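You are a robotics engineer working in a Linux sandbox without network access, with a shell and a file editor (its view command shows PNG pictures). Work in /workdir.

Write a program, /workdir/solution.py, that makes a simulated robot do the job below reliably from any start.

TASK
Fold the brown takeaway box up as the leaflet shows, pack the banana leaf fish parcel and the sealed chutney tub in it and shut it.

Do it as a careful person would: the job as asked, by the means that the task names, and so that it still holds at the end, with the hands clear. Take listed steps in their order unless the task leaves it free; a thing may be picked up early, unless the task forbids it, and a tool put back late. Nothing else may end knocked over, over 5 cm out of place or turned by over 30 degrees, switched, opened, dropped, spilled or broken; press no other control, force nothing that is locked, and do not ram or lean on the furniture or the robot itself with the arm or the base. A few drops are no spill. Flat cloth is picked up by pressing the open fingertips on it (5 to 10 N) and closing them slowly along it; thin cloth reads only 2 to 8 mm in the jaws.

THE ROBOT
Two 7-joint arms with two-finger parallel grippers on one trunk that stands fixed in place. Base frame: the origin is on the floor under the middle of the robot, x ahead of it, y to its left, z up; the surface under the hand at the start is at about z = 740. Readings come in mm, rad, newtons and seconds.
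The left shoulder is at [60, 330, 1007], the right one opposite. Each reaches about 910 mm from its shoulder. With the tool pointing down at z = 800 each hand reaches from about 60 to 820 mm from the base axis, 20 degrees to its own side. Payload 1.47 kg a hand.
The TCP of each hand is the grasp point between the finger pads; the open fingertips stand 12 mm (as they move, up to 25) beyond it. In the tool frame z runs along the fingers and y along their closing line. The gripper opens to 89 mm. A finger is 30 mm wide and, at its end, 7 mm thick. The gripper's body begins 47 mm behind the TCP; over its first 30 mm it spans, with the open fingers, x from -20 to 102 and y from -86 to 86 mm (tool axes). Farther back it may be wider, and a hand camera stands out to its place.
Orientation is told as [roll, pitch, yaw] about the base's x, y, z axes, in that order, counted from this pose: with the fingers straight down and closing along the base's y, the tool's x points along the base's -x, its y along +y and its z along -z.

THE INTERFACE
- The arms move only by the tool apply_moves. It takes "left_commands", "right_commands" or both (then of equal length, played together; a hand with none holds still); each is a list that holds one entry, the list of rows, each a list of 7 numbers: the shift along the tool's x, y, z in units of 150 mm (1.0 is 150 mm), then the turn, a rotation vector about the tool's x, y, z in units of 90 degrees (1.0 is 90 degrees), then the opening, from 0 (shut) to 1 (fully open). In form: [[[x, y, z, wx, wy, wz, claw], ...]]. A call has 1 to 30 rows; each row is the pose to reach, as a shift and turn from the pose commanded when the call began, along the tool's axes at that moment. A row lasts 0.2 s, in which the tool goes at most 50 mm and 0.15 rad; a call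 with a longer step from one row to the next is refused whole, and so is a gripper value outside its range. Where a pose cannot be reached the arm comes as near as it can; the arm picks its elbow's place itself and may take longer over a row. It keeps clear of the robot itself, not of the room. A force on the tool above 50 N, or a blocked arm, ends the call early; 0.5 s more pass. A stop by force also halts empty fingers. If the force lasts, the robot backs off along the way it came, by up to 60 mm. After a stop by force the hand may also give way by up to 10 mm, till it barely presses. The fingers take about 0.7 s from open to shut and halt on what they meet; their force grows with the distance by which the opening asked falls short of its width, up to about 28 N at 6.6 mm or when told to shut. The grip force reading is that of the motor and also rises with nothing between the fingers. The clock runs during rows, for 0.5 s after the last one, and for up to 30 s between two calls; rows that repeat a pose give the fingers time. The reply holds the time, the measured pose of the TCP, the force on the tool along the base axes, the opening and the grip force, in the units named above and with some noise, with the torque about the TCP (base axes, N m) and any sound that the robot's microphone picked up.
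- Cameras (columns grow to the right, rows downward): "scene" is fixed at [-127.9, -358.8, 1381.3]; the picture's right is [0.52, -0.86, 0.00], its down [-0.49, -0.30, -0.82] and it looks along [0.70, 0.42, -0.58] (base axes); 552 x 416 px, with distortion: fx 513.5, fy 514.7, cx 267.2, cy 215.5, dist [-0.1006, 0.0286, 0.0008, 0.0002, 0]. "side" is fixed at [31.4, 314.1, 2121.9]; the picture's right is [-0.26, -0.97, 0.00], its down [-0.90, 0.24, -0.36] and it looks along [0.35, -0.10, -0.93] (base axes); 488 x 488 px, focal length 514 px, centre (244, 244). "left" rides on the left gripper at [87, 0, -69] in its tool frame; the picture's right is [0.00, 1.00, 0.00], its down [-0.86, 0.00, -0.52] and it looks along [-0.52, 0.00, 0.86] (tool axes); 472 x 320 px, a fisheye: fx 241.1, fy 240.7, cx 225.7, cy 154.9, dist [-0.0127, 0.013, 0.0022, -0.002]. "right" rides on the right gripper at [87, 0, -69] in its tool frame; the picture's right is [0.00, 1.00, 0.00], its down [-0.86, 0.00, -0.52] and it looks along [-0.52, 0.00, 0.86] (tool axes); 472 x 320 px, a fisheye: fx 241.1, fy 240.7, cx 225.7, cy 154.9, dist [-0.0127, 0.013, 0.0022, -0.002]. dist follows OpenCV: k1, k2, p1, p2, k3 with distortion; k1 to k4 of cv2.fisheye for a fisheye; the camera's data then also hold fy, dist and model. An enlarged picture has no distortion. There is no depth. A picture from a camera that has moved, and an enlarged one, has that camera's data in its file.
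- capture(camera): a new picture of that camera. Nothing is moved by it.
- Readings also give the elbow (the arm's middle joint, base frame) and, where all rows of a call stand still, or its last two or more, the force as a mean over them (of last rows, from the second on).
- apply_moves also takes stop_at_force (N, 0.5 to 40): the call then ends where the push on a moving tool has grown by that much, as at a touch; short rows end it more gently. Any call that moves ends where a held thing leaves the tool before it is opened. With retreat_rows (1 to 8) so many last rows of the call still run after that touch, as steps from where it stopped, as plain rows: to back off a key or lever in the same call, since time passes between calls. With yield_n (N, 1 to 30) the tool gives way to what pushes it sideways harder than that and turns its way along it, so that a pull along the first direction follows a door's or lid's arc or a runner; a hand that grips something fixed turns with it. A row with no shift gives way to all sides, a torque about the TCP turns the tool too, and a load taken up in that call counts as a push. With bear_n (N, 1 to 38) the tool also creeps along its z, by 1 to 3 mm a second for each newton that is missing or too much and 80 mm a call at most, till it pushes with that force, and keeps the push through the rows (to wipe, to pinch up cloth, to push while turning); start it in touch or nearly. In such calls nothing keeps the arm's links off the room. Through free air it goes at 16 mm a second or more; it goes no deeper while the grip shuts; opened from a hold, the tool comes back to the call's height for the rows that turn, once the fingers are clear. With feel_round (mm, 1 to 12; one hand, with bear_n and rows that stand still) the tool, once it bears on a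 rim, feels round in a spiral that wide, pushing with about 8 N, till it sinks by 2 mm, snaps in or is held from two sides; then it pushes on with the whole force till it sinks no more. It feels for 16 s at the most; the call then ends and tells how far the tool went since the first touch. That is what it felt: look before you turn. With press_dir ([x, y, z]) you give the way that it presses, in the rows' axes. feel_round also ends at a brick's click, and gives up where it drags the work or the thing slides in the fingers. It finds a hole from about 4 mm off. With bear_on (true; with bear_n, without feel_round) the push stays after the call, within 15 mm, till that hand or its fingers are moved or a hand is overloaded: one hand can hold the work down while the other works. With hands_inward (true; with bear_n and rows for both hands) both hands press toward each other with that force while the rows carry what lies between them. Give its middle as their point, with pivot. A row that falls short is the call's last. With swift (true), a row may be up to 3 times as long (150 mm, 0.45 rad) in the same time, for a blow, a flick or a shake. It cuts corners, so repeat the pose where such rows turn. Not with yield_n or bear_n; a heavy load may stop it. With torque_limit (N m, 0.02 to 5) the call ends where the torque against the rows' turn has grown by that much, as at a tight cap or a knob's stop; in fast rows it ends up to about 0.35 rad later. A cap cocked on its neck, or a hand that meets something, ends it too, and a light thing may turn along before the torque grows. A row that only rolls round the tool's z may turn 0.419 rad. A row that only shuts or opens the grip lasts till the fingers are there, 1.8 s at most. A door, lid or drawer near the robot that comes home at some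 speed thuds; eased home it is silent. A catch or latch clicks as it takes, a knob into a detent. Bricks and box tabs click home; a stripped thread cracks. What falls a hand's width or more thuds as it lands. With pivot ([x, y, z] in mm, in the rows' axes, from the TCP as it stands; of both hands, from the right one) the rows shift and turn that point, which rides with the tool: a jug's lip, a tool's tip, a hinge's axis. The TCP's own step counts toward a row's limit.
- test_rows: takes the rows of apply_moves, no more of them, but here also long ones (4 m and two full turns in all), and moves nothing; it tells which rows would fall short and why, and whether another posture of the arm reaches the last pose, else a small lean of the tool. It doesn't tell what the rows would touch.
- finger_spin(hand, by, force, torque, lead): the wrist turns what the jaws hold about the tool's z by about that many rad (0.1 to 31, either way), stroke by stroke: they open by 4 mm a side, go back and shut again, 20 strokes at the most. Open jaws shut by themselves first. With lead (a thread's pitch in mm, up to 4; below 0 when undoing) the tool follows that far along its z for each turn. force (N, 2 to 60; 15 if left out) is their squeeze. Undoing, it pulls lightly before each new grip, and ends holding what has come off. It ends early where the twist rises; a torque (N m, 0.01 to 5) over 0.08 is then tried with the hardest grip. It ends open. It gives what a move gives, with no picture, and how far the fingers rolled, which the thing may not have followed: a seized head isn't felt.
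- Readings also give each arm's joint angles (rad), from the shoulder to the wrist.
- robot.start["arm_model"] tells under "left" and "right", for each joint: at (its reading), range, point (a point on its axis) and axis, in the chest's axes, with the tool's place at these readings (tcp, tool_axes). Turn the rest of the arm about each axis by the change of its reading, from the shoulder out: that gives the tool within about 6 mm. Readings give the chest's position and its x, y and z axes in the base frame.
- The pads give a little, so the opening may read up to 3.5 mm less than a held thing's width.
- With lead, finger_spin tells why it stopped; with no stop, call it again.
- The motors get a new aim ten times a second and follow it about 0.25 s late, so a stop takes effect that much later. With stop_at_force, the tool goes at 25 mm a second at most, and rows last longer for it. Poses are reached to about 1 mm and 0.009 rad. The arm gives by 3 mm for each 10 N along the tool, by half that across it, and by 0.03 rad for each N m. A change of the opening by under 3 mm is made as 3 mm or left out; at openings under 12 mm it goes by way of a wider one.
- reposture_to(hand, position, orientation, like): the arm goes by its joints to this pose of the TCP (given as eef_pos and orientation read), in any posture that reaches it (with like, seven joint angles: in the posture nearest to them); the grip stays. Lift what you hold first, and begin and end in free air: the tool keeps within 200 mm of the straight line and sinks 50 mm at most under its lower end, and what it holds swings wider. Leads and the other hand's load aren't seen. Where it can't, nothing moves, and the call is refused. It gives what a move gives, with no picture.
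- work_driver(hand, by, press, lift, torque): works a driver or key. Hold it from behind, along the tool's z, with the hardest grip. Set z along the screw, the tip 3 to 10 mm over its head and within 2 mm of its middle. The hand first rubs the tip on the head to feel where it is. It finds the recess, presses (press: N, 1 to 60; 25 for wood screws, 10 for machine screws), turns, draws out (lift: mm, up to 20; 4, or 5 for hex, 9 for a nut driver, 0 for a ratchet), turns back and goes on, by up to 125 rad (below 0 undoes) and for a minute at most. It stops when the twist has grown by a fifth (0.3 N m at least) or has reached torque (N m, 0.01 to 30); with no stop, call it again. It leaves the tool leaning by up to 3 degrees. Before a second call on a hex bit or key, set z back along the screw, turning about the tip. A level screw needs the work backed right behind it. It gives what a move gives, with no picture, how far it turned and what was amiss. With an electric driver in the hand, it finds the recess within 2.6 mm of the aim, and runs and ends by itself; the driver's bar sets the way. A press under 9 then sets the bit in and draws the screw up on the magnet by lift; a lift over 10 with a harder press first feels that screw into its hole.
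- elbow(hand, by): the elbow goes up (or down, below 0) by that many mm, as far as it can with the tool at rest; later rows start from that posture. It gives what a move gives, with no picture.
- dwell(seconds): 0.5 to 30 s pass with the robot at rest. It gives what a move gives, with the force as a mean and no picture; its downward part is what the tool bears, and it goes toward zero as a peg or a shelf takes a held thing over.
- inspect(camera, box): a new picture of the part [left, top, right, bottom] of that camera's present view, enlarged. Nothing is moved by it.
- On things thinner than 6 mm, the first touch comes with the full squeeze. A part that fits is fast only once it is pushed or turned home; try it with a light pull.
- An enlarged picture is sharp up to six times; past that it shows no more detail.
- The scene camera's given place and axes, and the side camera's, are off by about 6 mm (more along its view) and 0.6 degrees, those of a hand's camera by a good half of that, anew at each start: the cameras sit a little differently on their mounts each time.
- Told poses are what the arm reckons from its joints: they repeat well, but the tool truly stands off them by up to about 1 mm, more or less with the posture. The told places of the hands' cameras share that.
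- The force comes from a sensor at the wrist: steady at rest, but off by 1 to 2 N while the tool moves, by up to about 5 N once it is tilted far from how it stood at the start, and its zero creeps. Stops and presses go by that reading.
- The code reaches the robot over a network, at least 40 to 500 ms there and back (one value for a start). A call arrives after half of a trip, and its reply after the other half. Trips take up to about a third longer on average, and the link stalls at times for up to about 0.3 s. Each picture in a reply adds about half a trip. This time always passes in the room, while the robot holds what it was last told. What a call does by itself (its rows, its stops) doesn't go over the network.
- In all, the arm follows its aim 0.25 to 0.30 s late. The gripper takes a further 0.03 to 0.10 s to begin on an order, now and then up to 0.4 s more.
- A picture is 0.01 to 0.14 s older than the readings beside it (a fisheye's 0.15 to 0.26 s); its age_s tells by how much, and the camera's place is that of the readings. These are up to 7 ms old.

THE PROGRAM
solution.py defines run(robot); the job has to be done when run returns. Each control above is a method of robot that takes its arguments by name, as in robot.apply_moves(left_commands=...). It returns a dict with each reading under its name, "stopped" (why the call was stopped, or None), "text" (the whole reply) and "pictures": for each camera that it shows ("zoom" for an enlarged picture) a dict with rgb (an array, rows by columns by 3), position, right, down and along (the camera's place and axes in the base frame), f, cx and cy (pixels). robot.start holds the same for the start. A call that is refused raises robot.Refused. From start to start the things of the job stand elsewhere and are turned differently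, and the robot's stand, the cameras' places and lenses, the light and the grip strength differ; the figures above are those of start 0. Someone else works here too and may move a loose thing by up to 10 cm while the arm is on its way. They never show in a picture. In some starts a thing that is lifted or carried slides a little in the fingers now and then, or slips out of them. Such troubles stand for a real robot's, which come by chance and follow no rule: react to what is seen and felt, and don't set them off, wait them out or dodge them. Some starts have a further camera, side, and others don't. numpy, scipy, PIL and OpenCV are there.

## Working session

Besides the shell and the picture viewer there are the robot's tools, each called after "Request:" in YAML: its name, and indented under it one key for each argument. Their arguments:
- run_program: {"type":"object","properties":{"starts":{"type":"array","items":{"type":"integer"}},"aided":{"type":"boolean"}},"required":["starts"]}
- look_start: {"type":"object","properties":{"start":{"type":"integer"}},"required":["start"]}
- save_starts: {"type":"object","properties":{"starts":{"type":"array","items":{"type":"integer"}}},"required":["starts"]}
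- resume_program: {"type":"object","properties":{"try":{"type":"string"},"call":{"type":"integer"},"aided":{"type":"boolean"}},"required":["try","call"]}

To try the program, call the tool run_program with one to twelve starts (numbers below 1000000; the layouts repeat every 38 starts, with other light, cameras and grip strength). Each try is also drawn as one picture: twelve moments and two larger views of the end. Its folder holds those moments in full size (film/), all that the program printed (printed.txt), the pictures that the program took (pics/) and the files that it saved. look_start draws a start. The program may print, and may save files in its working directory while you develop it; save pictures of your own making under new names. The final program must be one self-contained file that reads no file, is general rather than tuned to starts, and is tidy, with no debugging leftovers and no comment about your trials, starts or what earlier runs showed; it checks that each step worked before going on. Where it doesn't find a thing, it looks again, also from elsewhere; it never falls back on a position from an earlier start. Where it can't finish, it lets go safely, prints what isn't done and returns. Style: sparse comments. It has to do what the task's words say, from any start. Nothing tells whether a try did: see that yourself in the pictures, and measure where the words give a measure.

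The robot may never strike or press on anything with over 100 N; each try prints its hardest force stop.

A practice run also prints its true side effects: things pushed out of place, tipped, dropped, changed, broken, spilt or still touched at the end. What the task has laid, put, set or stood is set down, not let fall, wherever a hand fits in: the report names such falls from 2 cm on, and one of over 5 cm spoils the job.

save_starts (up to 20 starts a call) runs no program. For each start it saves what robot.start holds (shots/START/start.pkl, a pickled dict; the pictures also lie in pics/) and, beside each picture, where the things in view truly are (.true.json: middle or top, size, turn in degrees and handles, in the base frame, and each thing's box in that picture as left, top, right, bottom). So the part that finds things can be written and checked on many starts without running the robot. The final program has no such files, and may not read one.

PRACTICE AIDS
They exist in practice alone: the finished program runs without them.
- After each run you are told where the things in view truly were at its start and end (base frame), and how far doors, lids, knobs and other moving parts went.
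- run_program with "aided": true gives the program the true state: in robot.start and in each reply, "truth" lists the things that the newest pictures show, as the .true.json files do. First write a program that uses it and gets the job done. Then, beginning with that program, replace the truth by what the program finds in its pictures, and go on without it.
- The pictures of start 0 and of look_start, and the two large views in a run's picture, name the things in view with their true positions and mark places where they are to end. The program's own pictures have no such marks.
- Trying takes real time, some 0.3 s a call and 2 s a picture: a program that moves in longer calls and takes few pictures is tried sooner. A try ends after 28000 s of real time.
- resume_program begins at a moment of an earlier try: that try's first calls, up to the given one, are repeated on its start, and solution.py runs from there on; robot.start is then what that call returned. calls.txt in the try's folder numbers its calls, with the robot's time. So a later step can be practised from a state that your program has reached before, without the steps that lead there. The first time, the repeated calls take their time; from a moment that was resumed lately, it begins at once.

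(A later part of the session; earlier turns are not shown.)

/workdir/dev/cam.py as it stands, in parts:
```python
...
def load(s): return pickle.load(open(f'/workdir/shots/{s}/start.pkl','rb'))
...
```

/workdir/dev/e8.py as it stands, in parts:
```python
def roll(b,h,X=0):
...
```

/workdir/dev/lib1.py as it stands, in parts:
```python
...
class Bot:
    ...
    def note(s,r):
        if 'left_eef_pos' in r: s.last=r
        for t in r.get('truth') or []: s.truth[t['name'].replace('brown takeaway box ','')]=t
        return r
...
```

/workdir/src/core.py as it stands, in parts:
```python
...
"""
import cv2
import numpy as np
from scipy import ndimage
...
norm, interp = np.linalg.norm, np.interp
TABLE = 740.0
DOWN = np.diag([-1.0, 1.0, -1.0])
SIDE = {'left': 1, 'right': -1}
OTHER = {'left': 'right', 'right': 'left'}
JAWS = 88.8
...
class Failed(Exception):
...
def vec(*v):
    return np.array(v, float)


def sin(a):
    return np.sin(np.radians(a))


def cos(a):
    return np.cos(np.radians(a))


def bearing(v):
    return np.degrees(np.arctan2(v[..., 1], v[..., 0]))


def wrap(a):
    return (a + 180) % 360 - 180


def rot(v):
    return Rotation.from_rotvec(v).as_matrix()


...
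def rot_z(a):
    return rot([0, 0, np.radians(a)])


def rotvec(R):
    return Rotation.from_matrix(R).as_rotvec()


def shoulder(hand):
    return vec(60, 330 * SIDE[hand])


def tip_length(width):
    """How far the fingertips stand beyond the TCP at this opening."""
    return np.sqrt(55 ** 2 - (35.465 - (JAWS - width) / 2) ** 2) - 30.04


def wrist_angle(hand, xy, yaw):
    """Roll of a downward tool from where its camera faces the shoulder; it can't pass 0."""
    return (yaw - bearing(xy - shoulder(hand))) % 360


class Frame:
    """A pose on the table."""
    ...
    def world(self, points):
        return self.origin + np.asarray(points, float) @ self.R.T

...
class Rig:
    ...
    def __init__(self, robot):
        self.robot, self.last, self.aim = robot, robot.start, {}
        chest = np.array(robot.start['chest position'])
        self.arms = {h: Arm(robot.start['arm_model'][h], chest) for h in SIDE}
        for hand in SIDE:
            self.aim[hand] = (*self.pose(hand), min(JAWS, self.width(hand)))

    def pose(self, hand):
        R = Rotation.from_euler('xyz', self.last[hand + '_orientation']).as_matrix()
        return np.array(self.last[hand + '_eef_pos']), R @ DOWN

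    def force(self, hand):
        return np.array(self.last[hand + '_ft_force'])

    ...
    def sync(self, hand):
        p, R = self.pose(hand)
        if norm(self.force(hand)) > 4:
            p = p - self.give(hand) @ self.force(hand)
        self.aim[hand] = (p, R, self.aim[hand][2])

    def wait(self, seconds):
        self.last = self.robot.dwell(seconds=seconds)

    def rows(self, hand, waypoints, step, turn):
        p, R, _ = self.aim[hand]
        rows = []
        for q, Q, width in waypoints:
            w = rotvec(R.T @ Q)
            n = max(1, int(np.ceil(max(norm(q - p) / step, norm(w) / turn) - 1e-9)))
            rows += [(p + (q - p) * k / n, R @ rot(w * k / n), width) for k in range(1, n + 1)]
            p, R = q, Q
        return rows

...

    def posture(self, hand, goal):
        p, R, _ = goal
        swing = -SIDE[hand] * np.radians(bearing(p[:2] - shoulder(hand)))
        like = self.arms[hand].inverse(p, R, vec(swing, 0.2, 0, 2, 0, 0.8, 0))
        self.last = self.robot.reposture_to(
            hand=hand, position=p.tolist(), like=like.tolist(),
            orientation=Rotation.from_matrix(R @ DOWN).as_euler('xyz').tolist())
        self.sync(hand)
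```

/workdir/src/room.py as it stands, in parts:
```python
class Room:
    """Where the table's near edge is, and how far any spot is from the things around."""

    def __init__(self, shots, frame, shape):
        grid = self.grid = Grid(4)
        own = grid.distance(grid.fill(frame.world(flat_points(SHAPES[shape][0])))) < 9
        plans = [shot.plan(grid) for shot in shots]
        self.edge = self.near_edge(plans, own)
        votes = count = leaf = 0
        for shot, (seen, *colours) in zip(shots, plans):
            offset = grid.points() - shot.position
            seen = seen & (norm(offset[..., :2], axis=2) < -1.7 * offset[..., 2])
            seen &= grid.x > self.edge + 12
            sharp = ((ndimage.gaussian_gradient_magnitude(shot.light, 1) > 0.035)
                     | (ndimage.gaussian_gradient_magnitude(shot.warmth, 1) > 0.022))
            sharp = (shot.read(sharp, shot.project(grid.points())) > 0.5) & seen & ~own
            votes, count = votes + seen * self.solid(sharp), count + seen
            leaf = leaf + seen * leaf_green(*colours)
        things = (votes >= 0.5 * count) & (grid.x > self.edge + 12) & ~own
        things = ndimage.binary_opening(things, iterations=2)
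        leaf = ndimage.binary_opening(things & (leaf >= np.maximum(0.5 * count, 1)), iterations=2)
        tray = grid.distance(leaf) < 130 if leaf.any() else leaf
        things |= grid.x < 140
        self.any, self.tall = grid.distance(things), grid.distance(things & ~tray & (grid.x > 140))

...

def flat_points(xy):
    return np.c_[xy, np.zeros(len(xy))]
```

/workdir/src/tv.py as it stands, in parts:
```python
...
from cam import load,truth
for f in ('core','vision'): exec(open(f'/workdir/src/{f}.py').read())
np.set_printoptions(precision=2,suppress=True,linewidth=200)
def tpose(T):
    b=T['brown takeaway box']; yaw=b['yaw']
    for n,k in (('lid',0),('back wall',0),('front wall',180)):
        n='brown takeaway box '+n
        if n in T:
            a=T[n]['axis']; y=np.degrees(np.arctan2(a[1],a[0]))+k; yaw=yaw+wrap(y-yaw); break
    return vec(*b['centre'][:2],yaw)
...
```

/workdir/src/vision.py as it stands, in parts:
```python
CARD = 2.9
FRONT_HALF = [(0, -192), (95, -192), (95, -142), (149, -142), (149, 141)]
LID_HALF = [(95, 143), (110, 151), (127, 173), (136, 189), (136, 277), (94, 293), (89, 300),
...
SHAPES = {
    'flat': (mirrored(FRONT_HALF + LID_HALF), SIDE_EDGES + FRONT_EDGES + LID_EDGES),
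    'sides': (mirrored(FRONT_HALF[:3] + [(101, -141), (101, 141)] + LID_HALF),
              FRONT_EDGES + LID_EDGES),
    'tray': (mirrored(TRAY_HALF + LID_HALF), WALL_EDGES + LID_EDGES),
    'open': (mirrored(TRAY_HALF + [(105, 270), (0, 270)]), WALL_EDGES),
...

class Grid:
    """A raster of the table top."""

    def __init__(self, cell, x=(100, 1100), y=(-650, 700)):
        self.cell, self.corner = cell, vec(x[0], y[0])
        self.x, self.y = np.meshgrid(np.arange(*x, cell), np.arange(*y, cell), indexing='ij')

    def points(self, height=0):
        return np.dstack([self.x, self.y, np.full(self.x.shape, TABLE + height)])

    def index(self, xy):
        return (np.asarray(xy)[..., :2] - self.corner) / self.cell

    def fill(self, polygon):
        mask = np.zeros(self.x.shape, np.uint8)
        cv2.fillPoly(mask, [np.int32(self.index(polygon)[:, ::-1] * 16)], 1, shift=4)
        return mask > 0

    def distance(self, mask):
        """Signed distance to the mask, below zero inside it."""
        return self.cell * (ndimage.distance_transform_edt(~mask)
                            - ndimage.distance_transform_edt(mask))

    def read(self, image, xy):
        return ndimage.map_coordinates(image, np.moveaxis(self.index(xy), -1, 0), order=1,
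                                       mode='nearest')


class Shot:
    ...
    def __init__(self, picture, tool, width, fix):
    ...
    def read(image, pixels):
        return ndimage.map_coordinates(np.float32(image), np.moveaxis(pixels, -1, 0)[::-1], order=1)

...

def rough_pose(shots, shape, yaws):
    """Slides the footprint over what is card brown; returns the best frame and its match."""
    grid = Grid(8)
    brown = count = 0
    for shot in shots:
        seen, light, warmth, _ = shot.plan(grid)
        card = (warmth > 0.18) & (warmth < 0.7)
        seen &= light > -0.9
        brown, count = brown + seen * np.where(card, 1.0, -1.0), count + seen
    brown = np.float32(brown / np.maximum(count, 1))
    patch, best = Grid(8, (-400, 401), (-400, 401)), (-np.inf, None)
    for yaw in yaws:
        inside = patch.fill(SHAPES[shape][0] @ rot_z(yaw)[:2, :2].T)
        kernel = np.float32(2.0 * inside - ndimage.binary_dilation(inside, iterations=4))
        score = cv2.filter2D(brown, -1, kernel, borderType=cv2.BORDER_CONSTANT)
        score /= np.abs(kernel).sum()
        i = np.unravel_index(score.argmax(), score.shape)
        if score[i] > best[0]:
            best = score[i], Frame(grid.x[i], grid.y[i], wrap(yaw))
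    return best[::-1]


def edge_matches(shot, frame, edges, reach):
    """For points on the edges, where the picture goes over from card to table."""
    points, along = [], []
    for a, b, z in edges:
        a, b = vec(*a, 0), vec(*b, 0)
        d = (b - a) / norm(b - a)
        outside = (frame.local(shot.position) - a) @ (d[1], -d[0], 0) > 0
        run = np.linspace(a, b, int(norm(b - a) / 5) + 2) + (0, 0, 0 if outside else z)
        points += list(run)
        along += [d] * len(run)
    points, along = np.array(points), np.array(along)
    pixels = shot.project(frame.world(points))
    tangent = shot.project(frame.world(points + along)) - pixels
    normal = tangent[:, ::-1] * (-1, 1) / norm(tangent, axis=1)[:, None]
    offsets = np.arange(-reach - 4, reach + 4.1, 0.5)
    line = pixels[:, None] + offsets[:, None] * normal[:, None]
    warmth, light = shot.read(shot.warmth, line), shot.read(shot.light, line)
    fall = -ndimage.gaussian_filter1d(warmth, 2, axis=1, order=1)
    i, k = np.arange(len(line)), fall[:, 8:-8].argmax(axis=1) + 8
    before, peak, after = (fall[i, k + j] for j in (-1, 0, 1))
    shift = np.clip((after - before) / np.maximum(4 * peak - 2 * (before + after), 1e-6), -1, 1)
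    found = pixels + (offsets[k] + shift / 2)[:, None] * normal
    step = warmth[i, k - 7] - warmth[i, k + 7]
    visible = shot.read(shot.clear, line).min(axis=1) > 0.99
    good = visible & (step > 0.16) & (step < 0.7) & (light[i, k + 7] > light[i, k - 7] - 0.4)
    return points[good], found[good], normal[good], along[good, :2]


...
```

```bash
cd /workdir/src; python3 - <<'E'
import re
s=open('core.py').read()
s=s.replace('''import cv2
import numpy''','''from itertools import product

import cv2
import numpy''')
a=s.index("    def rows(self, hand"); b=s.index("    def posture(self")
s=s[:a]+'''    def rows(self, paths, step, turn):
        """Cuts paths of equal length into rows, so that the hands reach waypoints together."""
        rows, now = [], [self.aim[hand] for hand in paths]
        for goal in zip(*paths.values()):
            legs = [(p, q - p, R, rotvec(R.T @ Q), width)
                    for (p, R, _), (q, Q, width) in zip(now, goal)]
            n = int(max(max(norm(d) / step, norm(w) / turn) for _, d, _, w, _ in legs) - 1e-9) + 1
            rows += [[(p + d * k, R @ rot(w * k), width) for p, d, R, w, width in legs]
                     for k in np.arange(1, n + 1) / n]
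            now = goal
        return rows

    def play(self, paths, step=40, turn=0.14, **options):
        """Moves the hands together; returns why the robot stopped, if it did."""
        rows = self.rows(paths, step, turn)
        for i in range(0, len(rows), 30):
            commands = {}
            for hand, part in zip(paths, zip(*rows[i:i + 30])):
                p, R, _ = self.aim[hand]
                commands[hand + '_commands'] = [[
                    np.r_[R.T @ (q - p) / 150, rotvec(R.T @ Q) / (np.pi / 2), w / JAWS].tolist()
                    for q, Q, w in part]]
                self.aim[hand] = part[-1]
            self.note(self.robot.apply_moves(**commands, **options))
            short = 'out of reach' in self.last['text']
            for hand in SIDE:
                astray = norm(self.aim[hand][0] - self.pose(hand)[0]) > 2.5
                if self.last['stopped'] or (short and hand in paths) or (
                        astray and norm(self.force(hand)) < 2):
                    self.sync(hand)
            if short:
                raise Failed('an arm could not follow its path')
            if self.last['stopped']:
                return self.last['stopped']
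        return None

    def move(self, hand, waypoints, **options):
        if self.play({hand: waypoints}, **options):
            raise Failed(f'the {hand} hand was stopped: ' + self.last['stopped'])

    def raised(self, hand, by, width=None):
        p, R, now = self.aim[hand]
        return p + vec(0, 0, by), R, now if width is None else width

    def route(self, hand, goal, clear=0):
        """Waypoints up, across and down to the goal, rolling the way the wrist allows."""
        p, R, width = self.aim[hand]
        q, Q, end_width = goal
        z = max(p[2], q[2], TABLE + clear + tip_length(0))
        a, b = (wrist_angle(hand, s[:2], bearing((S @ DOWN)[:, 0])) for s, S in ((p, R), (q, Q)))
        path = [(vec(*p[:2], z), R, width)]
        for k in (0.25, 0.5, 0.75):
            xy = (p + (q - p) * k)[:2]
            yaw = a + (b - a) * k + bearing(xy - shoulder(hand))
            path.append((vec(*xy, z), rot_z(yaw) @ DOWN, end_width))
        return path + [(vec(*q[:2], z), Q, end_width), goal, goal]

    def travel(self, clear=0, **goals):
        if self.play({hand: self.route(hand, goal, clear) for hand, goal in goals.items()}, 48):
            raise Failed('a hand met something on its way')

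'''+s[b:]
s=s.replace('''        self.robot, self.last, self.aim = robot, robot.start, {}
''','''        self.robot, self.last, self.aim, self.clicks = robot, robot.start, {}, 0
''')
s=s.replace('''    def pose(self, hand):''','''    def note(self, reply):
        self.last = reply
        self.clicks += reply['text'].count('click')

    def pose(self, hand):''')
s=s.replace("self.last = self.robot.dwell(seconds=seconds)","self.note(self.robot.dwell(seconds=seconds))")
s=s.replace('''        self.last = self.robot.reposture_to(
            hand=hand, position=p.tolist(), like=like.tolist(),
            orientation=Rotation.from_matrix(R @ DOWN).as_euler('xyz').tolist())
''','''        self.note(self.robot.reposture_to(
            hand=hand, position=p.tolist(), like=like.tolist(),
            orientation=Rotation.from_matrix(R @ DOWN).as_euler('xyz').tolist()))
''')
open('core.py','w').write(s)

s=open('vision.py').read()
a=s.index("FRONT_HALF ="); b=s.index("class Grid")
s=s[:a]+'''

def shape(done):
    """The box's footprint after these folds, and its straight edges with their heights."""
    halves, edges = [], []
    for name, sign in (('right', 1), ('left', -1)):
        if 'front wall' in done:
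            half = [(0, -88), (100.5, -88), (100.5, 88)]
            lines = [(0, -88, 88, -88, 53), (100.5, -70, 100.5, 70, 51)]
        else:
            half = [(0, -192), (95, -192), (95, -142)]
            lines = [(0, -192.2, 30, -192.2, CARD), (95, -187, 95, -150, CARD)]
            if name + ' side' in done:
                half += [(101, -141), (101, 141)]
            else:
                half += [(149, -142), (149, 141)]
                lines += [(149, -76, 149, 76, CARD)]
        if 'lid' in done:
            half += [(0, 88)]
            lines += [(88, 88, 0, 88, 53)]
        elif 'back wall' in done:
            half += [(100, 270), (0, 270)]
        else:
            if name + ' wing' in done:
                half += [(96, 143), (96, 299)]
            else:
                half += [(95, 143), (110, 151), (127, 173), (136, 189), (136, 277), (94, 293)]
                lines += [(136, 194, 136, 272, CARD), (131, 279, 100, 291, CARD)]
            if 'flap' in done:
                half += [(85, 322), (0, 322)]
            else:
                half += [(89, 300), (78, 342), (0, 342)]
                lines += [(87.3, 305, 79, 337, CARD), (72, 341.8, 0, 341.8, CARD)]
        halves.append(vec(*half)[::sign] * (sign, 1))
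        edges += [(*(vec(sign * a, b, 0), vec(sign * c, d, 0))[::sign], z)
                  for a, b, c, d, z in lines]
    return np.vstack(halves), edges


'''+s[b:]
s=s.replace("def rough_pose(shots, shape, yaws):","def rough_pose(shots, footprint):").replace("for yaw in yaws:","for yaw in range(-180, 180, 4):").replace("SHAPES[shape][0] @","footprint @").replace("wrap(yaw))","yaw)")
s=s.replace("        a, b = vec(*a, 0), vec(*b, 0)\n","")
open('vision.py','w').write(s)

s=open('room.py').read()
s=s.replace("def __init__(self, shots, frame, shape):","def __init__(self, shots, frame, footprint):").replace("frame.world(flat_points(SHAPES[shape][0]))","spread(frame.pose, footprint)")
s=s[:s.index("\n\ndef flat_points")]
open('room.py','w').write(s+"\n\n")
E
cat > plan.py <<'E'
REACH = 705
OUTWARD = {'left': -90, 'right': 90}

# What a stage needs: the base's setback from the table's edge, the spots where a hand works
# (hand, X, Y, heading, on the table), and left and right spots with the gap between the arms.
STAGES = {
    'ears': (60, [(hand, -SIDE[hand] * x, y, OUTWARD[hand], touch) for hand in SIDE
                  for x, y, touch in ((171, 0, True), (142, 95, False), (125, 135, False),
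                                      (142, -95, False), (125, -135, False))],
             [((-62, 0), (60, -55), 95), ((-60, -55), (62, 0), 95)]),
    'front': (100, [('right', 15, -216, 0, True), ('left', -35, 100, -90, False)],
              [((-35, 50), (15, -70), 85)]),
    'lid': (20, [('left', -158, 232, -90, True), ('right', 158, 232, 90, True),
                 ('left', -15, 364, 180, True), ('left', -94, 195, 0, False),
                 ('right', 55, -83, 90, False)],
            [((-15, 300), (25, 175), 80)]),
    'pack': (95, [('left', 0, 305, 180, False), ('right', 0, -135, 90, False)],
             [((0, 58), (0, -81), 85)]),
}


def spread(poses, points):
    """Box points in the base frame, for each of many poses."""
    x, y = np.array(points, float).T
    c, s = cos(poses[..., 2:]), sin(poses[..., 2:])
    return np.stack([poses[..., :1] + c * x - s * y, poses[..., 1:2] + s * x + c * y], -1)


def hand_slack(room, poses, hand, x, y, heading, touch=False):
    """How many mm are to spare around an upright hand at this box point."""
    stalk = vec(sin(heading), -cos(heading))
    tip, camera = np.moveaxis(spread(poses, [(x, y), (x, y) + 95 * stalk]), -2, 0)
    out = norm(tip - shoulder(hand), axis=-1)
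    wrist = wrist_angle(hand, tip, poses[..., 2] + 90 + heading)
    slack = [room.grid.read(room.tall, tip) - 60, room.grid.read(room.tall, camera) - 30,
             REACH - out, out - 200, tip[..., 0] - 195, 3 * (170 - np.abs(wrist - 180))]
    if touch:
        slack += [room.grid.read(room.any, tip) - 20, tip[..., 0] - room.edge - 12]
    return np.min(slack, axis=0)


def arm_gap(poses, left, right):
    """The gap between the arms seen from above, below zero where they cross."""
    tips = np.moveaxis(spread(poses, [left, right]), -2, 0)
    gaps = []
    for hand, own, other in zip(SIDE, tips, tips[::-1]):
        arm, other = own - shoulder(hand), other - shoulder(hand)
        k = np.clip((arm * other).sum(axis=-1) / (arm * arm).sum(axis=-1), 0, 1)
        crossed = (k < 1) & (SIDE[hand] * wrap(bearing(other) - bearing(arm)) > 0)
        gaps.append(norm(other - k[..., None] * arm, axis=-1) * np.where(crossed, -1, 1))
    return np.minimum(*gaps)


def outline_slack(room, poses, footprint):
    points = np.vstack([np.linspace(a, b, int(norm(b - a) / 25) + 1, endpoint=False)
                        for a, b in zip(footprint, np.roll(footprint, -1, axis=0))])
    return room.grid.read(room.any, spread(poses, points)).min(axis=-1)


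def first_fold(room, frame):
    """How to fold a side where the blank lies: sign, lifter, its Y, the holder's Y and heading."""
    def merit(choice):
        sign, hand, y, off, turn = choice
        pose, hold = frame.pose[None], (-62 * sign, y + off)
        slack = [hand_slack(room, pose, OTHER[hand], *hold, turn - 90 * sign, True)]
        for x in (171, 125, 78):
            slack += [hand_slack(room, pose, hand, sign * x, y, 90 * sign, x > 150),
                      arm_gap(pose, *((sign * x, y), hold)[::SIDE[hand]]) - 100]
        return min(np.min(slack), 30) - 0.1 * abs(y) - 0.3 * abs(off) - 0.1 * abs(turn)

    sign, hand, y, off, turn = max(product((1, -1), SIDE, (0, -30, 30, -60, 60), (0, -40, 40),
                                           (0, -45, 45)), key=merit)
    return sign, hand, y, y + off, turn - 90 * sign


def better_pose(room, frame, footprint, stage):
    """Where the box should go for this stage, or None if it will do where it is."""
    poses = np.stack(np.meshgrid(np.arange(260, 640, 10.), np.arange(-120, 260, 10.),
                                 np.arange(-114, -65, 4.)), -1).reshape(-1, 3)
    poses = np.vstack([frame.pose, poses])
    setback, spots, pairs = STAGES[stage]
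    slack = np.min([outline_slack(room, poses, footprint), poses[:, 0] - room.edge - setback]
                   + [hand_slack(room, poses, *spot) for spot in spots]
                   + [arm_gap(poses, left, right) - gap for left, right, gap in pairs], axis=0)
    merit = (np.minimum(slack, 18) - 0.5 * np.abs(wrap(poses[:, 2] + 90))
             - 0.02 * norm(poses[:, :2] - frame.pose[:2], axis=1) - 0.02 * np.abs(poses[:, 1] - 80))
    return None if merit[0] > merit.max() - 8 else poses[merit.argmax()]


def best_path(room, frame, footprint, goal, grips):
    """The grip and the poses by which to slide the box to the goal, around other things."""
    k = np.linspace(0, 1, 25)[:, None]
    line = frame.pose + k * vec(*(goal - frame.pose)[:2], wrap(goal[2] - frame.yaw))
    waves = sin(180 * k * (1, 2, 3)) / (1, 2, 3)
    rng, bend = np.random.default_rng(0), np.zeros((3, 3))
    for scale in (1, 1, 0.7, 0.5, 0.3, 0.2, 0.1):
        bends = bend + rng.normal(size=(150, 3, 3)) * (60, 60, 20) * scale
        bends[0] = bend
        paths = line + waves @ bends
        length = norm(np.diff(paths, axis=1) * (1, 1, 3), axis=2).sum(axis=1)
        box = np.minimum(outline_slack(room, paths, footprint), paths[..., 0] - room.edge - 10)
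        hands = np.array([hand_slack(room, paths, *grip) for grip in grips])
        cost = (length + (np.maximum(15 - box, 0) ** 2).sum(axis=1)
                + (np.maximum(20 - hands, 0) ** 2).sum(axis=2)
                + vec(*(40 * SIDE[grip[0]] * np.sign(grip[1]) for grip in grips))[:, None])
        grip, best = np.unravel_index(cost.argmin(), cost.shape)
        bend = bends[best]
    return grips[grip], paths[best]


E
cat > /tmp/p.py <<'E'
import pickle,time
for f in ('core','vision','room','plan'): exec(open(f'/workdir/src/{f}.py').read())
np.set_printoptions(precision=0,suppress=True,linewidth=200)
M=pickle.load(open('/workdir/src/maps.pkl','rb'))
for s in range(38):
    pose,edge,a,t=M[s]; room=Room.__new__(Room); room.grid=Grid(4); room.edge=edge; room.any=a; room.tall=t
    f=Frame(*pose); t0=time.time(); ch=first_fold(room,f); sign,hand,y,yh,hd=ch
    P=f.pose[None]; hold=(-62*sign,yh)
    sl=min(hand_slack(room,P,OTHER[hand],*hold,hd,True)[0],*[hand_slack(room,P,hand,sign*x,y,90*sign,x>150)[0] for x in (171,78)]); gap=min(arm_gap(P,*((sign*x,y),hold)[::SIDE[hand]])[0] for x in (171,78))
    out=f'{s} {pose} e{edge} {ch} sl{sl:.0f} gap{gap:.0f}'
    done={('right' if sign>0 else 'left')+' side'}
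    for stage,add in (('ears',['left side','right side']),('front',['front wall']),('lid',['flap','left wing','right wing','back wall']),('pack',[])):
        fp=shape(done)[0]; g=better_pose(room,f,fp,stage)
        if g is not None:
            grips=[(h,0,-83,OUTWARD[h]) for h in ('right','left')] if 'front wall' in done else [(h,99*sg,0,hd) for n,sg in (('right',1),('left',-1)) if n+' side' in done for h in SIDE for hd in (0,180)]
            grip,path=best_path(room,f,fp,g,grips); o=outline_slack(room,path,fp)
            out+=f' | {stage[0]}{g}{grip[0][0]}{grip[1]},{grip[3]} o{o[0]:.0f}/{o.min():.0f} h{hand_slack(room,path,*grip).min():.0f}'; f=Frame(*g)
        done|=set(add)
    print(out.replace('.','').replace("'",''),'%.1fs'%(time.time()-t0))
E
python3 /tmp/p.py
```

```text
0 [445  87 -76] e300 (1, right, 0, 0, -90) sl-60 gap140 | f[470  80 -90]r99,0 o0/0 h-60 | l[420  80 -90]r0,90 o0/0 h-60 0.6s
1 [475 178 -89] e204 (1, right, 0, 0, -90) sl-60 gap140 | l[430 100 -90]r0,90 o0/0 h-60 0.4s
2 [ 463    3 -123] e300 (1, right, 0, 0, -90) sl-60 gap140 | e[460  80 -90]r99,0 o0/0 h-60 | l[420  80 -90]r0,90 o0/0 h-60 0.6s
3 [420  37 -82] e248 (1, right, 0, 0, -90) sl-60 gap140 0.4s
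4 [430  61 -98] e252 (1, right, 0, 0, -90) sl-60 gap140 | l[420  80 -90]r0,90 o0/0 h-60 0.5s
5 [488 107 -96] e300 (1, right, 0, 0, -90) sl-60 gap140 | l[420  80 -90]r0,90 o0/0 h-60 0.5s
6 [490  29  14] e260 (1, left, 0, 0, -90) sl-60 gap97 | e[490  80 -90]r99,0 o0/0 h-60 | l[420  80 -90]r0,90 o0/0 h-60 0.6s
7 [446 189 -92] e244 (1, right, 0, 0, -90) sl-60 gap140 0.4s
8 [470 100 -83] e204 (1, right, 0, 0, -90) sl-60 gap140 | l[420  80 -90]r0,90 o0/0 h-60 0.5s
9 [ 529  219 -123] e288 (1, right, 0, 0, -90) sl-60 gap125 | e[530  80 -90]r99,0 o0/0 h-60 | l[420  80 -90]r0,90 o0/0 h-60 0.6s
10 [454  45 -92] e252 (1, right, 0, 0, -90) sl-60 gap140 | l[420  80 -90]r0,90 o0/0 h-60 0.5s
11 [502 128 -74] e248 (1, right, 0, 0, -90) sl-60 gap140 | e[500  80 -90]r99,0 o0/0 h-60 | l[420  80 -90]r0,90 o0/0 h-60 0.6s
12 [ 499  127 -100] e308 (1, right, 0, 0, -90) sl-60 gap140 | l[420  80 -90]r0,90 o0/0 h-60 0.5s
13 [505 126 -70] e180 (1, right, 0, 0, -90) sl-60 gap140 | e[500  80 -90]r99,0 o0/0 h-60 | l[420  80 -90]r0,90 o0/0 h-60 0.6s
14 [547 146 -82] e300 (1, right, 0, 0, -90) sl-60 gap140 | l[420  80 -90]r0,90 o0/0 h-60 0.5s
15 [458 126  33] e296 (1, left, 0, 0, -90) sl-60 gap110 | e[460  80 -90]r99,0 o0/0 h-60 | l[420  80 -90]r0,90 o0/0 h-60 0.6s
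16 [ 446  277 -103] e256 (1, right, 0, 0, -90) sl-60 gap136 | p[450  80 -90]r0,90 o0/0 h-60 0.5s
17 [ 516   -3 -100] e344 (1, right, 0, 0, -90) sl-60 gap140 | l[420  80 -90]r0,90 o0/0 h-60 0.5s
18 [405 171 -61] e260 (1, right, 0, 0, -90) sl-60 gap140 | e[410  80 -90]r99,0 o0/0 h-60 | f[430  80 -90]r99,0 o0/0 h-60 0.6s
19 [ 532  176 -132] e192 (1, right, 0, 0, -90) sl-60 gap121 | e[530  80 -90]r99,0 o0/0 h-60 | l[420  80 -90]r0,90 o0/0 h-60 0.5s
20 [478 181 -11] e248 (1, right, 0, 0, -90) sl-60 gap116 | e[480  80 -90]r99,0 o0/0 h-60 | l[420  80 -90]r0,90 o0/0 h-60 0.6s
21 [ 509  209 -113] e296 (1, right, 0, 0, -90) sl-60 gap135 | e[510  80 -90]r99,0 o0/0 h-60 | l[420  80 -90]r0,90 o0/0 h-60 0.6s
22 [522 165 -87] e196 (1, right, 0, 0, -90) sl-60 gap140 | l[430 100 -90]r0,90 o0/0 h-60 0.4s
23 [466  -9 -87] e240 (1, right, 0, 0, -90) sl-60 gap140 | l[420  80 -90]r0,90 o0/0 h-60 0.4s
24 [460 185 -97] e248 (1, right, 0, 0, -90) sl-60 gap140 | l[440 140 -90]r0,90 o0/0 h-60 0.5s
25 [411  28 -85] e204 (1, right, 0, 0, -90) sl-60 gap140 0.4s
26 [358 113 -91] e212 (1, right, 0, 0, -90) sl-60 gap140 | f[380  80 -90]r99,0 o0/0 h-60 0.5s
27 [ 500   82 -100] e296 (1, right, 0, 0, -90) sl-60 gap140 | l[420  80 -90]r0,90 o0/0 h-60 0.5s
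28 [394 131 -92] e188 (1, right, 0, 0, -90) sl-60 gap140 0.4s
29 [ 540  143 -127] e304 (1, right, 0, 0, -90) sl-60 gap130 | e[540  80 -90]r99,0 o0/0 h-60 | l[420  80 -90]r0,90 o0/0 h-60 0.6s
30 [ 500  200 -111] e188 (1, right, 0, 0, -90) sl-60 gap137 | e[500  80 -90]r99,0 o0/0 h-60 | l[420  80 -90]r0,90 o0/0 h-60 0.6s
31 [469  96 -94] e176 (1, right, 0, 0, -90) sl-60 gap140 | l[420  80 -90]r0,90 o0/0 h-60 0.5s
32 [ 486  147 -124] e312 (1, right, 0, 0, -90) sl-60 gap133 | e[490  80 -90]r99,0 o0/0 h-60 | l[420  80 -90]r0,90 o0/0 h-60 0.5s
33 [509 191 -66] e236 (1, right, 0, 0, -90) sl-60 gap140 | e[510  80 -90]r99,0 o0/0 h-60 | l[420  80 -90]r0,90 o0/0 h-60 0.6s
34 [ 491  210 -104] e292 (1, right, 0, 0, -90) sl-60 gap139 | l[430 100 -90]r0,90 o0/0 h-60 0.5s
35 [ 518  197 -136] e300 (1, right, 0, 0, -90) sl-60 gap114 | e[520  80 -90]r99,0 o0/0 h-60 | l[420  80 -90]r0,90 o0/0 h-60 0.6s
36 [366  66 -89] e204 (1, right, 0, 0, -90) sl-60 gap140 0.4s
37 [ 476  155 -106] e252 (1, right, 0, 0, -90) sl-60 gap140 | l[430 100 -90]r0,90 o0/0 h-60 0.5s
```

```bash
cd /workdir/src; python3 -c "
import pickle
M=pickle.load(open('maps.pkl','rb')); a,t=M[0][2:]; print(a.dtype,t.dtype,a.sum(),t.sum(),(a&t).sum())"; sed -i 's/room.any=a; room.tall=t/room.any=room.grid.distance(a|t|(room.grid.x<140)); room.tall=room.grid.distance(a if a.sum()<t.sum() else t)/' /tmp/p.py; python3 /tmp/p.py
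```

```text
bool bool 12037 1751 0
0 [445  87 -76] e300 (-1, left, 0, 0, 90) sl30 gap140 | e[390 160 -98]l-99,180 o11/11 h151 | f[550  40 -86]l-99,180 o33/21 h151 | l[400  30 -66]r0,90 o21/21 h40 | p[420  50 -74]r0,90 o59/59 h129 0.8s
1 [475 178 -89] e204 (-1, left, 0, 0, 90) sl86 gap140 | e[470 220 -94]l-99,180 o38/21 h216 | f[450  80 -86]l-99,180 o21/21 h208 | l[290  70 -78]l0,-90 o56/37 h14 | p[350  60 -78]l0,-90 o43/22 h14 0.8s
2 [ 463    3 -123] e300 (1, right, 0, 0, -90) sl32 gap140 | e[420  80 -90]r99,0 o20/20 h70 | f[550 -20 -90]r99,0 o59/49 h40 | l[340  30 -82]r0,90 o70/62 h49 | p[420  50 -74]r0,90 o103/103 h63 0.8s
3 [420  37 -82] e248 (-1, left, 0, 0, 135) sl51 gap140 | e[400 130 -90]l-99,180 o41/41 h155 | f[500  10 -90]l-99,180 o56/56 h155 | l[360  50 -78]r0,90 o60/60 h44 0.7s
4 [430  61 -98] e252 (-1, left, 60, 60, 135) sl29 gap140 | e[410 230 -98]l-99,180 o-5/-5 h164 | f[500  60 -86]l-99,180 o17/17 h164 | l[300  50 -82]l0,-90 o40/21 h23 | p[370  60 -78]l0,-90 o28/26 h23 0.8s
5 [488 107 -96] e300 (-1, left, -30, -30, 90) sl28 gap140 | e[390 220 -98]l-99,180 o10/10 h144 | f[550  70 -82]l-99,180 o12/12 h138 | l[380  70 -74]l0,-90 o19/19 h43 | p[420  50 -74]r0,90 o59/29 h63 0.8s
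6 [490  29  14] e260 (1, left, 0, -40, -90) sl43 gap126 | e[380  80 -90]r99,180 o15/15 h53 | f[510  10 -90]r99,0 o34/34 h55 | l[320  10 -86]r0,90 o104/89 h42 | p[380   0 -82]r0,90 o89/89 h42 0.8s
7 [446 189 -92] e244 (-1, left, -30, -30, 90) sl47 gap140 | e[530 -90 -90]l-99,180 o20/-56 h-65 | f[490 140 -78]l-99,180 o-14/-56 h-65 | l[350 120 -66]r0,90 o19/19 h30 | p[360 100 -70]r0,90 o49/21 h79 0.8s
8 [470 100 -83] e204 (-1, left, 30, 30, 90) sl32 gap140 | e[ 510  220 -102]l-99,180 o10/10 h210 | f[450  80 -86]l-99,180 o16/16 h188 | l[360  50 -78]r0,90 o42/22 h22 0.7s
9 [ 529  219 -123] e288 (-1, left, 0, 0, 45) sl44 gap123 | e[440 220 -90]l-99,180 o15/15 h180 | f[530  80 -82]l-99,180 o82/38 h180 | l[330 130 -66]l0,-90 o38/38 h17 | p[400  40 -78]r0,90 o73/21 h59 0.8s
10 [454  45 -92] e252 (-1, left, 0, 0, 135) sl36 gap140 | e[ 490  130 -110]l-99,180 o24/6 h214 | f[500  10 -90]l-99,180 o6/6 h181 | l[320  10 -86]r0,90 o40/39 h28 | p[370  10 -82]r0,90 o49/49 h42 0.8s
11 [502 128 -74] e248 (-1, left, 0, 0, 135) sl54 gap140 | e[470 230 -94]l-99,180 o32/23 h217 | f[500  60 -86]l-99,180 o23/21 h161 | l[380  80 -70]r0,90 o21/21 h41 0.7s
12 [ 499  127 -100] e308 (-1, left, 0, 0, 90) sl57 gap140 | e[480 200 -90]l-99,180 o42/42 h221 | f[550  70 -82]l-99,180 o44/44 h201 | l[350 110 -66]r0,90 o61/61 h46 | p[420  60 -74]r0,90 o93/81 h79 0.8s
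13 [505 126 -70] e180 (-1, left, 0, 0, 135) sl49 gap140 | e[410 250 -90]l-99,180 o-4/-4 h151 | f[430  90 -86]l-99,180 o55/22 h151 | l[330 130 -66]r0,90 o22/22 h59 | p[350  60 -78]r0,90 o73/25 h59 0.8s
14 [547 146 -82] e300 (-1, left, 0, 0, 90) sl39 gap140 | e[450 220 -90]l-99,180 o11/11 h190 | f[550  70 -82]l-99,180 o22/22 h171 | l[390  80 -74]l0,-90 o25/25 h50 | p[420  50 -74]r0,90 o69/33 h100 0.8s
15 [458 126  33] e296 (1, left, 0, -40, -135) sl103 gap135 | e[410 130 -90]l99,0 o57/15 h92 | f[550 -20 -90]l-99,180 o26/26 h154 | l[360  50 -78]r0,90 o34/34 h26 | p[410  60 -74]r0,90 o117/83 h84 0.8s
16 [ 446  277 -103] e256 (1, right, 0, 0, -90) sl34 gap136 | f[500 130 -78]l-99,180 o67/17 h166 | l[330  90 -74]l0,-90 o16/15 h30 | p[370 100 -70]r0,90 o22/21 h55 0.7s
17 [ 516   -3 -100] e344 (-1, left, 0, 0, 135) sl47 gap140 | e[460 110 -98]l-99,180 o29/17 h177 | f[590  10 -86]r99,0 o17/17 h31 | l[380  40 -74]r0,90 o57/17 h58 | p[450  40 -66]r0,90 o66/16 h90 0.8s
18 [405 171 -61] e260 (-1, left, 30, 30, 90) sl36 gap140 | e[390 250 -94]l-99,180 o18/18 h92 | f[500 110 -78]l-99,180 o18/18 h136 | l[370 100 -70]r0,90 o21/21 h26 0.7s
19 [ 532  176 -132] e192 (-1, left, 0, 0, 45) sl75 gap119 | e[430 250 -90]l-99,180 o24/17 h160 | f[440  80 -86]l-99,180 o19/19 h170 | l[330  80 -70]r0,90 o40/40 h23 | p[350  60 -78]r0,90 o57/35 h39 0.8s
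20 [478 181 -11] e248 (-1, left, -30, -30, 90) sl16 gap116 | e[390 250 -94]l-99,180 o16/16 h53 | f[490 100 -82]l-99,180 o56/19 h137 | l[310  70 -78]l0,-90 o18/16 h28 | p[370  80 -74]l0,-90 o21/21 h28 0.8s
21 [ 509  209 -113] e296 (-1, left, 30, 30, 90) sl31 gap134 | e[390 250 -90]l-99,180 o29/29 h131 | f[550 120 -82]l-99,180 o48/12 h131 | l[360  90 -74]l0,-90 o12/12 h42 | p[410 100 -70]r0,90 o29/25 h20 0.8s
22 [522 165 -87] e196 (1, right, 0, 0, -90) sl55 gap140 | e[ 360 -110  -86]r99,180 o9/-63 h-65 | f[440 130 -86]l-99,180 o-20/-58 h-74 | l[280 110 -78]l0,-90 o11/11 h4 | p[340 160 -66]l0,-90 o13/13 h4 0.8s
23 [466  -9 -87] e240 (-1, left, 0, 0, 135) sl36 gap140 | e[370  70 -90]l-99,0 o43/25 h52 | f[490  20 -90]r99,0 o25/25 h61 | l[340  30 -82]r0,90 o74/41 h63 | p[360  20 -82]r0,90 o86/83 h63 0.8s
24 [460 185 -97] e248 (-1, left, 0, 0, 135) sl30 gap140 | e[400 250 -90]l-99,180 o24/24 h141 | f[490 140 -78]l-99,180 o52/16 h141 | l[340 100 -70]l0,-90 o15/15 h24 | p[370 110 -70]r0,90 o21/18 h63 0.8s
25 [411  28 -85] e204 (-1, left, 30, 30, 90) sl38 gap140 | e[ 520  100 -102]l-99,180 o18/12 h198 | f[450  40 -90]r99,0 o12/12 h60 | l[300 -10 -90]r0,90 o30/30 h22 | p[350 -10 -86]r0,90 o40/40 h22 0.8s
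26 [358 113 -91] e212 (-1, left, 0, 0, 90) sl76 gap140 | e[440 180 -98]l-99,180 o28/26 h122 | f[460  40 -90]l-99,180 o26/26 h181 | l[340  30 -82]r0,90 o42/40 h55 0.7s
27 [ 500   82 -100] e296 (-1, left, 0, 0, 90) sl70 gap140 | e[380 110 -98]l-99,180 o27/21 h155 | f[550 -20 -90]l-99,180 o26/25 h154 | l[340  70 -74]r0,90 o38/16 h41 | p[410  60 -74]r0,90 o92/32 h65 0.8s
28 [394 131 -92] e188 (-1, left, 0, 0, 135) sl56 gap140 | e[ 550  190 -110]l-99,180 o28/27 h152 | f[450  80 -86]l-99,180 o33/23 h175 | l[290  60 -82]l0,-90 o21/15 h13 | p[350  70 -78]r0,90 o17/17 h13 0.8s
29 [ 540  143 -127] e304 (-1, left, 0, 0, 45) sl76 gap128 | e[440 230 -90]l-99,180 o10/10 h155 | f[550  90 -78]l-99,180 o112/19 h171 | l[380  70 -74]l0,-90 o17/17 h43 | p[420  60 -74]r0,90 o40/18 h79 0.8s
30 [ 500  200 -111] e188 (-1, left, 0, 0, 45) sl42 gap136 | e[420 -60 -86]l-99,180 o15/-50 h-11 | f[430 140 -78]l-99,180 o-18/-61 h-11 | l[310 120 -70]r0,90 o21/21 h36 | p[340 100 -70]r0,90 o49/20 h34 0.8s
31 [469  96 -94] e176 (-1, left, 30, 30, 90) sl38 gap140 | e[470 200 -90]l-99,180 o43/23 h211 | f[430  50 -90]l-99,180 o23/23 h182 | l[360  50 -78]r0,90 o40/38 h31 0.7s
32 [ 486  147 -124] e312 (-1, left, 0, 0, 45) sl80 gap131 | e[420 250 -90]l-99,180 o46/46 h161 | f[560  80 -82]r99,180 o66/15 h63 | l[350  60 -86]l0,-90 o40/27 h67 | p[430 120 -66]r0,90 o28/28 h23 0.8s
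33 [509 191 -66] e236 (1, right, 0, 0, -90) sl40 gap140 | e[410 250 -90]r99,0 o12/12 h24 | f[480 130 -78]l-99,180 o52/25 h151 | l[330  90 -74]l0,-90 o25/21 h30 | p[350  90 -74]r0,90 o23/19 h55 0.8s
34 [ 491  210 -104] e292 (-1, left, 0, 0, 90) sl49 gap138 | e[430 250 -90]l-99,180 o17/15 h168 | f[530  90 -86]l-99,180 o33/11 h160 | l[380  70 -74]l0,-90 o11/11 h43 | p[410  70 -74]r0,90 o28/22 h56 0.8s
35 [ 518  197 -136] e300 (-1, left, 0, 40, 45) sl71 gap136 | e[430 250 -90]l-99,180 o30/30 h170 | f[540  90 -82]l-99,180 o102/21 h167 | l[340  90 -78]l0,-90 o23/22 h47 | p[420  80 -70]l0,-90 o59/40 h46 0.8s
36 [366  66 -89] e204 (-1, left, -30, -30, 90) sl35 gap140 | e[480 120 -98]l-99,180 o37/10 h147 | f[450  40 -90]r99,0 o10/10 h43 | l[310  20 -86]r0,90 o62/62 h32 | p[350 -10 -86]r0,90 o62/30 h32 0.8s
37 [ 476  155 -106] e252 (-1, left, 0, 0, 90) sl33 gap140 | e[420 240 -90]l-99,180 o37/37 h160 | f[500  80 -82]l-99,180 o46/20 h160 | l[340 110 -66]r0,90 o21/21 h16 | p[370  60 -78]r0,90 o83/26 h69 0.8s
```

```bash
cd /workdir/src; python3 - <<'E'
s=open('plan.py').read()
s=s.replace("[((-62, 0), (60, -55), 95), ((-60, -55), (62, 0), 95)]","[((-62, 0), (60, -55), 78), ((-60, -55), (62, 0), 78)]")
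s=s.replace("(15, -70), 85)","(15, -70), 73)").replace("(25, 175), 80)","(25, 175), 68)").replace("(0, -81), 85)","(0, -81), 73)")
s=s.replace("""    slack = np.min([outline_slack(room, poses, footprint), poses[:, 0] - room.edge - setback]
""","""    slack = np.min([outline_slack(room, poses, footprint), poses[:, 0] - room.edge - setback,
                    outline_slack(room, (poses + frame.pose) / 2, footprint) + 35]
""")
s=s.replace("'front': (100,","'front': (90,").replace("'pack': (95,","'pack': (80,")
open('plan.py','w').write(s)
E
python3 /tmp/p.py | cut -d'|' -f2- | sed 's/ 0.s$//' | awk '{print NR-1, $0}'
```

```text
0  e[390 160 -98]l-99,180 o11/11 h151 | f[550  80 -90]l-99,180 o33/32 h151 | l[400  30 -66]r0,90 o62/34 h69 | p[400  50 -82]r0,90 o59/51 h99 1.1s
1  e[470 220 -94]l-99,180 o38/21 h216 | f[470  90 -90]r99,0 o21/21 h26 | l[320 100 -86]r0,90 o72/65 h41 | p[350  60 -86]l0,-90 o72/30 h42 1.0s
2  e[420  80 -90]r99,0 o20/20 h70 | f[550  30 -90]r99,0 o59/15 h54 | l[350  80 -86]r0,90 o20/16 h63 | p[400  60 -82]r0,90 o119/119 h63 1.0s
3  e[400 130 -90]l-99,180 o41/41 h155 | f[500  80 -90]r99,0 o56/56 h76 | l[330 100 -86]r0,90 o106/72 h52 | p[350  30 -90]r0,90 o99/80 h52 1.0s
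4  e[410 230 -98]l-99,180 o-5/-5 h164 | f[500  80 -90]r99,0 o17/17 h25 | l[330  70 -90]r0,90 o65/44 h24 | p[350  60 -86]r0,90 o44/33 h44 1.1s
5  e[390 220 -98]l-99,180 o10/10 h144 | f[550  80 -90]l-99,180 o12/12 h144 | l[370 110 -82]r0,90 o34/30 h35 | p[400  60 -82]r0,90 o84/30 h78 1.1s
6  e[360  60 -86]r99,180 o15/15 h54 | f[510  80 -90]r99,0 o26/26 h74 | l[330  70 -90]r0,90 o34/34 h45 | p[360  20 -90]r0,90 o93/93 h45 1.0s
7  e[360 250 -98]l-99,180 o20/20 h114 | f[490 140 -86]l-99,180 o21/21 h114 | l[280 190 -66]r0,90 o22/22 h9 | p[350 110 -78]r0,90 o23/19 h9 1.0s
8  e[ 510  220 -102]l-99,180 o10/10 h210 | f[510  90 -90]r99,0 o16/16 h28 | l[360  90 -82]r0,90 o58/53 h29 1.0s
9  e[440 220 -90]l-99,180 o15/15 h180 | f[540  80 -90]l-99,180 o82/27 h180 | l[330 170 -74]r0,90 o27/27 h28 | p[390  70 -82]r0,90 o82/48 h55 1.0s
10  e[ 490  130 -110]l-99,180 o24/6 h214 | f[500  40 -90]l-99,180 o6/6 h207 | l[310  60 -90]r0,90 o18/15 h32 | p[350  30 -90]r0,90 o59/59 h32 1.0s
11  e[470 230 -94]l-99,180 o32/23 h217 | f[500  80 -90]l-99,180 o23/23 h181 | l[380 100 -74]r0,90 o42/42 h59 1.0s
12  e[480 200 -90]l-99,180 o42/42 h221 | f[560  70 -90]l-99,180 o44/44 h180 | l[350 150 -74]r0,90 o52/52 h57 | p[410  80 -78]r0,90 o102/98 h75 1.1s
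13  e[410 250 -90]l-99,180 o-4/-4 h151 | f[430 100 -90]l-99,180 o55/18 h151 | l[330 160 -70]r0,90 o18/18 h57 | p[350  70 -86]r0,90 o77/22 h57 1.0s
14  e[450 220 -90]l-99,180 o11/11 h190 | f[550  80 -90]l-99,180 o22/22 h184 | l[380 130 -78]r0,90 o42/42 h32 | p[400  60 -82]r0,90 o114/35 h91 1.1s
15  e[410 130 -90]l99,0 o57/15 h92 | f[550  60 -90]r99,0 o26/17 h55 | l[360  80 -82]r0,90 o18/18 h80 | p[400  60 -82]r0,90 o114/99 h80 1.0s
16  f[510 130 -86]l-99,180 o67/26 h171 | l[370 110 -82]l0,-90 o25/19 h67 0.9s
17  e[460 110 -98]l-99,180 o29/17 h177 | f[590  60 -90]r99,0 o17/16 h56 | l[380  40 -74]r0,90 o26/18 h105 | p[440  60 -66]r0,90 o66/17 h105 1.0s
18  e[390 250 -94]l-99,180 o18/18 h92 | f[510 100 -90]l-99,180 o18/16 h137 | l[370 100 -70]r0,90 o18/18 h39 1.0s
19  e[430 250 -90]l-99,180 o24/17 h160 | f[440  80 -90]l-99,180 o19/19 h170 | l[370 110 -82]r0,90 o35/35 h31 1.0s
20  e[390 250 -94]l-99,180 o16/16 h53 | f[500 100 -90]l-99,180 o56/26 h137 | l[340  90 -86]l0,-90 o27/21 h62 1.0s
21  e[390 250 -90]l-99,180 o29/29 h131 | f[540 130 -86]l-99,180 o48/17 h131 | l[380 110 -78]l0,-90 o23/21 h70 | p[400 100 -78]r0,90 o34/19 h47 1.0s
22  e[ 530  230 -110]r99,0 o9/-6 h22 | f[440 140 -86]l-99,180 o-6/-6 h164 | l[290 130 -86]l0,-90 o20/15 h12 | p[350 130 -78]l0,-90 o19/18 h12 1.0s
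23  e[370  70 -90]l-99,0 o43/25 h52 | f[490  70 -90]r99,0 o25/24 h75 | l[330  80 -90]r0,90 o24/17 h44 | p[350  30 -90]r0,90 o72/72 h44 1.0s
24  e[400 250 -90]l-99,180 o24/24 h141 | f[500 140 -86]l-99,180 o52/23 h141 | l[380 120 -78]l0,-90 o24/16 h65 1.0s
25  e[ 520  100 -102]l-99,180 o18/12 h198 | f[520  50 -90]r99,0 o12/12 h64 | l[310  80 -90]r0,90 o20/14 h32 | p[350  30 -90]r0,90 o44/44 h32 1.0s
26  e[440 180 -98]l-99,180 o28/26 h122 | f[460  80 -90]r99,0 o26/26 h23 | l[350  80 -86]r0,90 o82/79 h63 0.9s
27  e[380 110 -98]l-99,180 o27/21 h155 | f[550  30 -90]r99,0 o26/18 h29 | l[340  70 -74]r0,90 o22/17 h65 | p[400  60 -82]r0,90 o92/45 h65 1.0s
28  e[ 560  190 -110]l-99,180 o28/27 h152 | f[540  80 -90]r99,0 o29/29 h38 | l[320  70 -90]l0,-90 o70/16 h42 | p[350  70 -86]r0,90 o19/17 h42 1.0s
29  e[440 230 -90]l-99,180 o10/10 h155 | f[550  80 -90]l-99,180 o112/22 h168 | l[380 100 -78]l0,-90 o23/22 h65 | p[410  80 -78]r0,90 o62/37 h96 1.0s
30  e[ 370  250 -114]l-99,180 o15/15 h150 | f[440 150 -86]l-99,180 o15/15 h150 | l[340 130 -78]r0,90 o23/22 h55 1.0s
31  e[470 200 -90]l-99,180 o43/23 h211 | f[470  90 -90]r99,0 o23/23 h47 | l[360  80 -82]r0,90 o80/71 h53 0.9s
32  e[420 250 -90]l-99,180 o46/46 h161 | f[560  70 -90]r99,180 o66/31 h49 | l[350 100 -86]l0,-90 o40/34 h72 | p[410  90 -78]r0,90 o68/50 h25 1.1s
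33  e[410 250 -90]r99,0 o12/12 h24 | f[490 130 -86]l-99,180 o52/26 h151 | l[370 110 -82]r0,90 o26/20 h30 1.0s
34  e[430 250 -90]l-99,180 o17/15 h168 | f[540  90 -90]l-99,180 o33/17 h163 | l[370 110 -82]l0,-90 o20/20 h66 | p[390  80 -82]r0,90 o56/23 h78 1.0s
35  e[430 250 -90]l-99,180 o30/30 h170 | f[560  80 -90]l-99,180 o102/18 h163 | l[360  90 -82]l0,-90 o19/18 h61 | p[400  70 -82]r0,90 o47/21 h37 1.0s
36  e[480 120 -98]l-99,180 o37/10 h147 | f[480  80 -90]r99,0 o10/10 h76 | l[330  50 -90]r0,90 o22/22 h49 | p[350  30 -90]r0,90 o88/68 h49 1.0s
37  e[420 240 -90]l-99,180 o37/37 h160 | f[500  80 -90]l-99,180 o46/25 h160 | l[350 150 -74]r0,90 o26/26 h33 1.0s
```

```bash
cd /workdir/src; cat > /tmp/q.py <<'E'
import pickle,time
for f in ('core','vision','room','plan'): exec(open(f'/workdir/src/{f}.py').read())
np.set_printoptions(precision=0,suppress=True,linewidth=200)
M=pickle.load(open('/workdir/src/maps.pkl','rb'))
ims=[]
for s in (28,4,7,13,22,30,10,25):
    pose,edge,a,t=M[s]; room=Room.__new__(Room); room.grid=Grid(4); room.edge=edge
    room.any=room.grid.distance(a|t|(room.grid.x<140)); room.tall=room.grid.distance(a if a.sum()<t.sum() else t)
    P=np.array([[440,131,-90.]]); setback,spots,pairs=STAGES['ears']; fp=shape({'left side'})[0]
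    print(s,outline_slack(room,P,fp),np.array([hand_slack(room,P,*x)[0] for x in spots]),[arm_gap(P,l,r)[0].round() for l,r,g in pairs])
    im=np.zeros(a.shape+(3,),np.uint8); im[a]=(0,0,200); im[t,1]=200; im[room.grid.fill(spread(pose,shape(set())[0])),0]=255; im[int((edge-100)/4)]=255
    ims.append(im[::-1,::-1])
cv2.imwrite('/tmp/m.png',np.vstack([np.hstack(ims[:4]),np.hstack(ims[4:])]))
E
python3 /tmp/q.py
```

```text
28 [19.] [181. 219. 185.  91.  56. -52.  43.  86. -51.  -7.] [np.float64(133.0), np.float64(134.0)]
4 [56.] [176. 219. 185.  91.  56. -54.  37.  77. -43.   1.] [np.float64(133.0), np.float64(134.0)]
7 [-31.] [181. 198. 185.  91.  56. -24. -95. -59.  74.  78.] [np.float64(133.0), np.float64(134.0)]
13 [28.] [181. 219. 185.  91.  56. -50. -90. -73.  49.  78.] [np.float64(133.0), np.float64(134.0)]
22 [-27.] [179. 219. 185.  91.  56. -50.  51.  90. -72. -42.] [np.float64(133.0), np.float64(134.0)]
30 [-35.] [181. 186. 179.  91.  56. -93. -49. -17. -40. -11.] [np.float64(133.0), np.float64(134.0)]
10 [-69.] [124. 219. 185.  91.  56. -28.  41.  84.  29.  58.] [np.float64(133.0), np.float64(134.0)]
25 [-65.] [106. 219. 185.  91.  56.  21.  98.  90.  20.  58.] [np.float64(133.0), np.float64(134.0)]
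```

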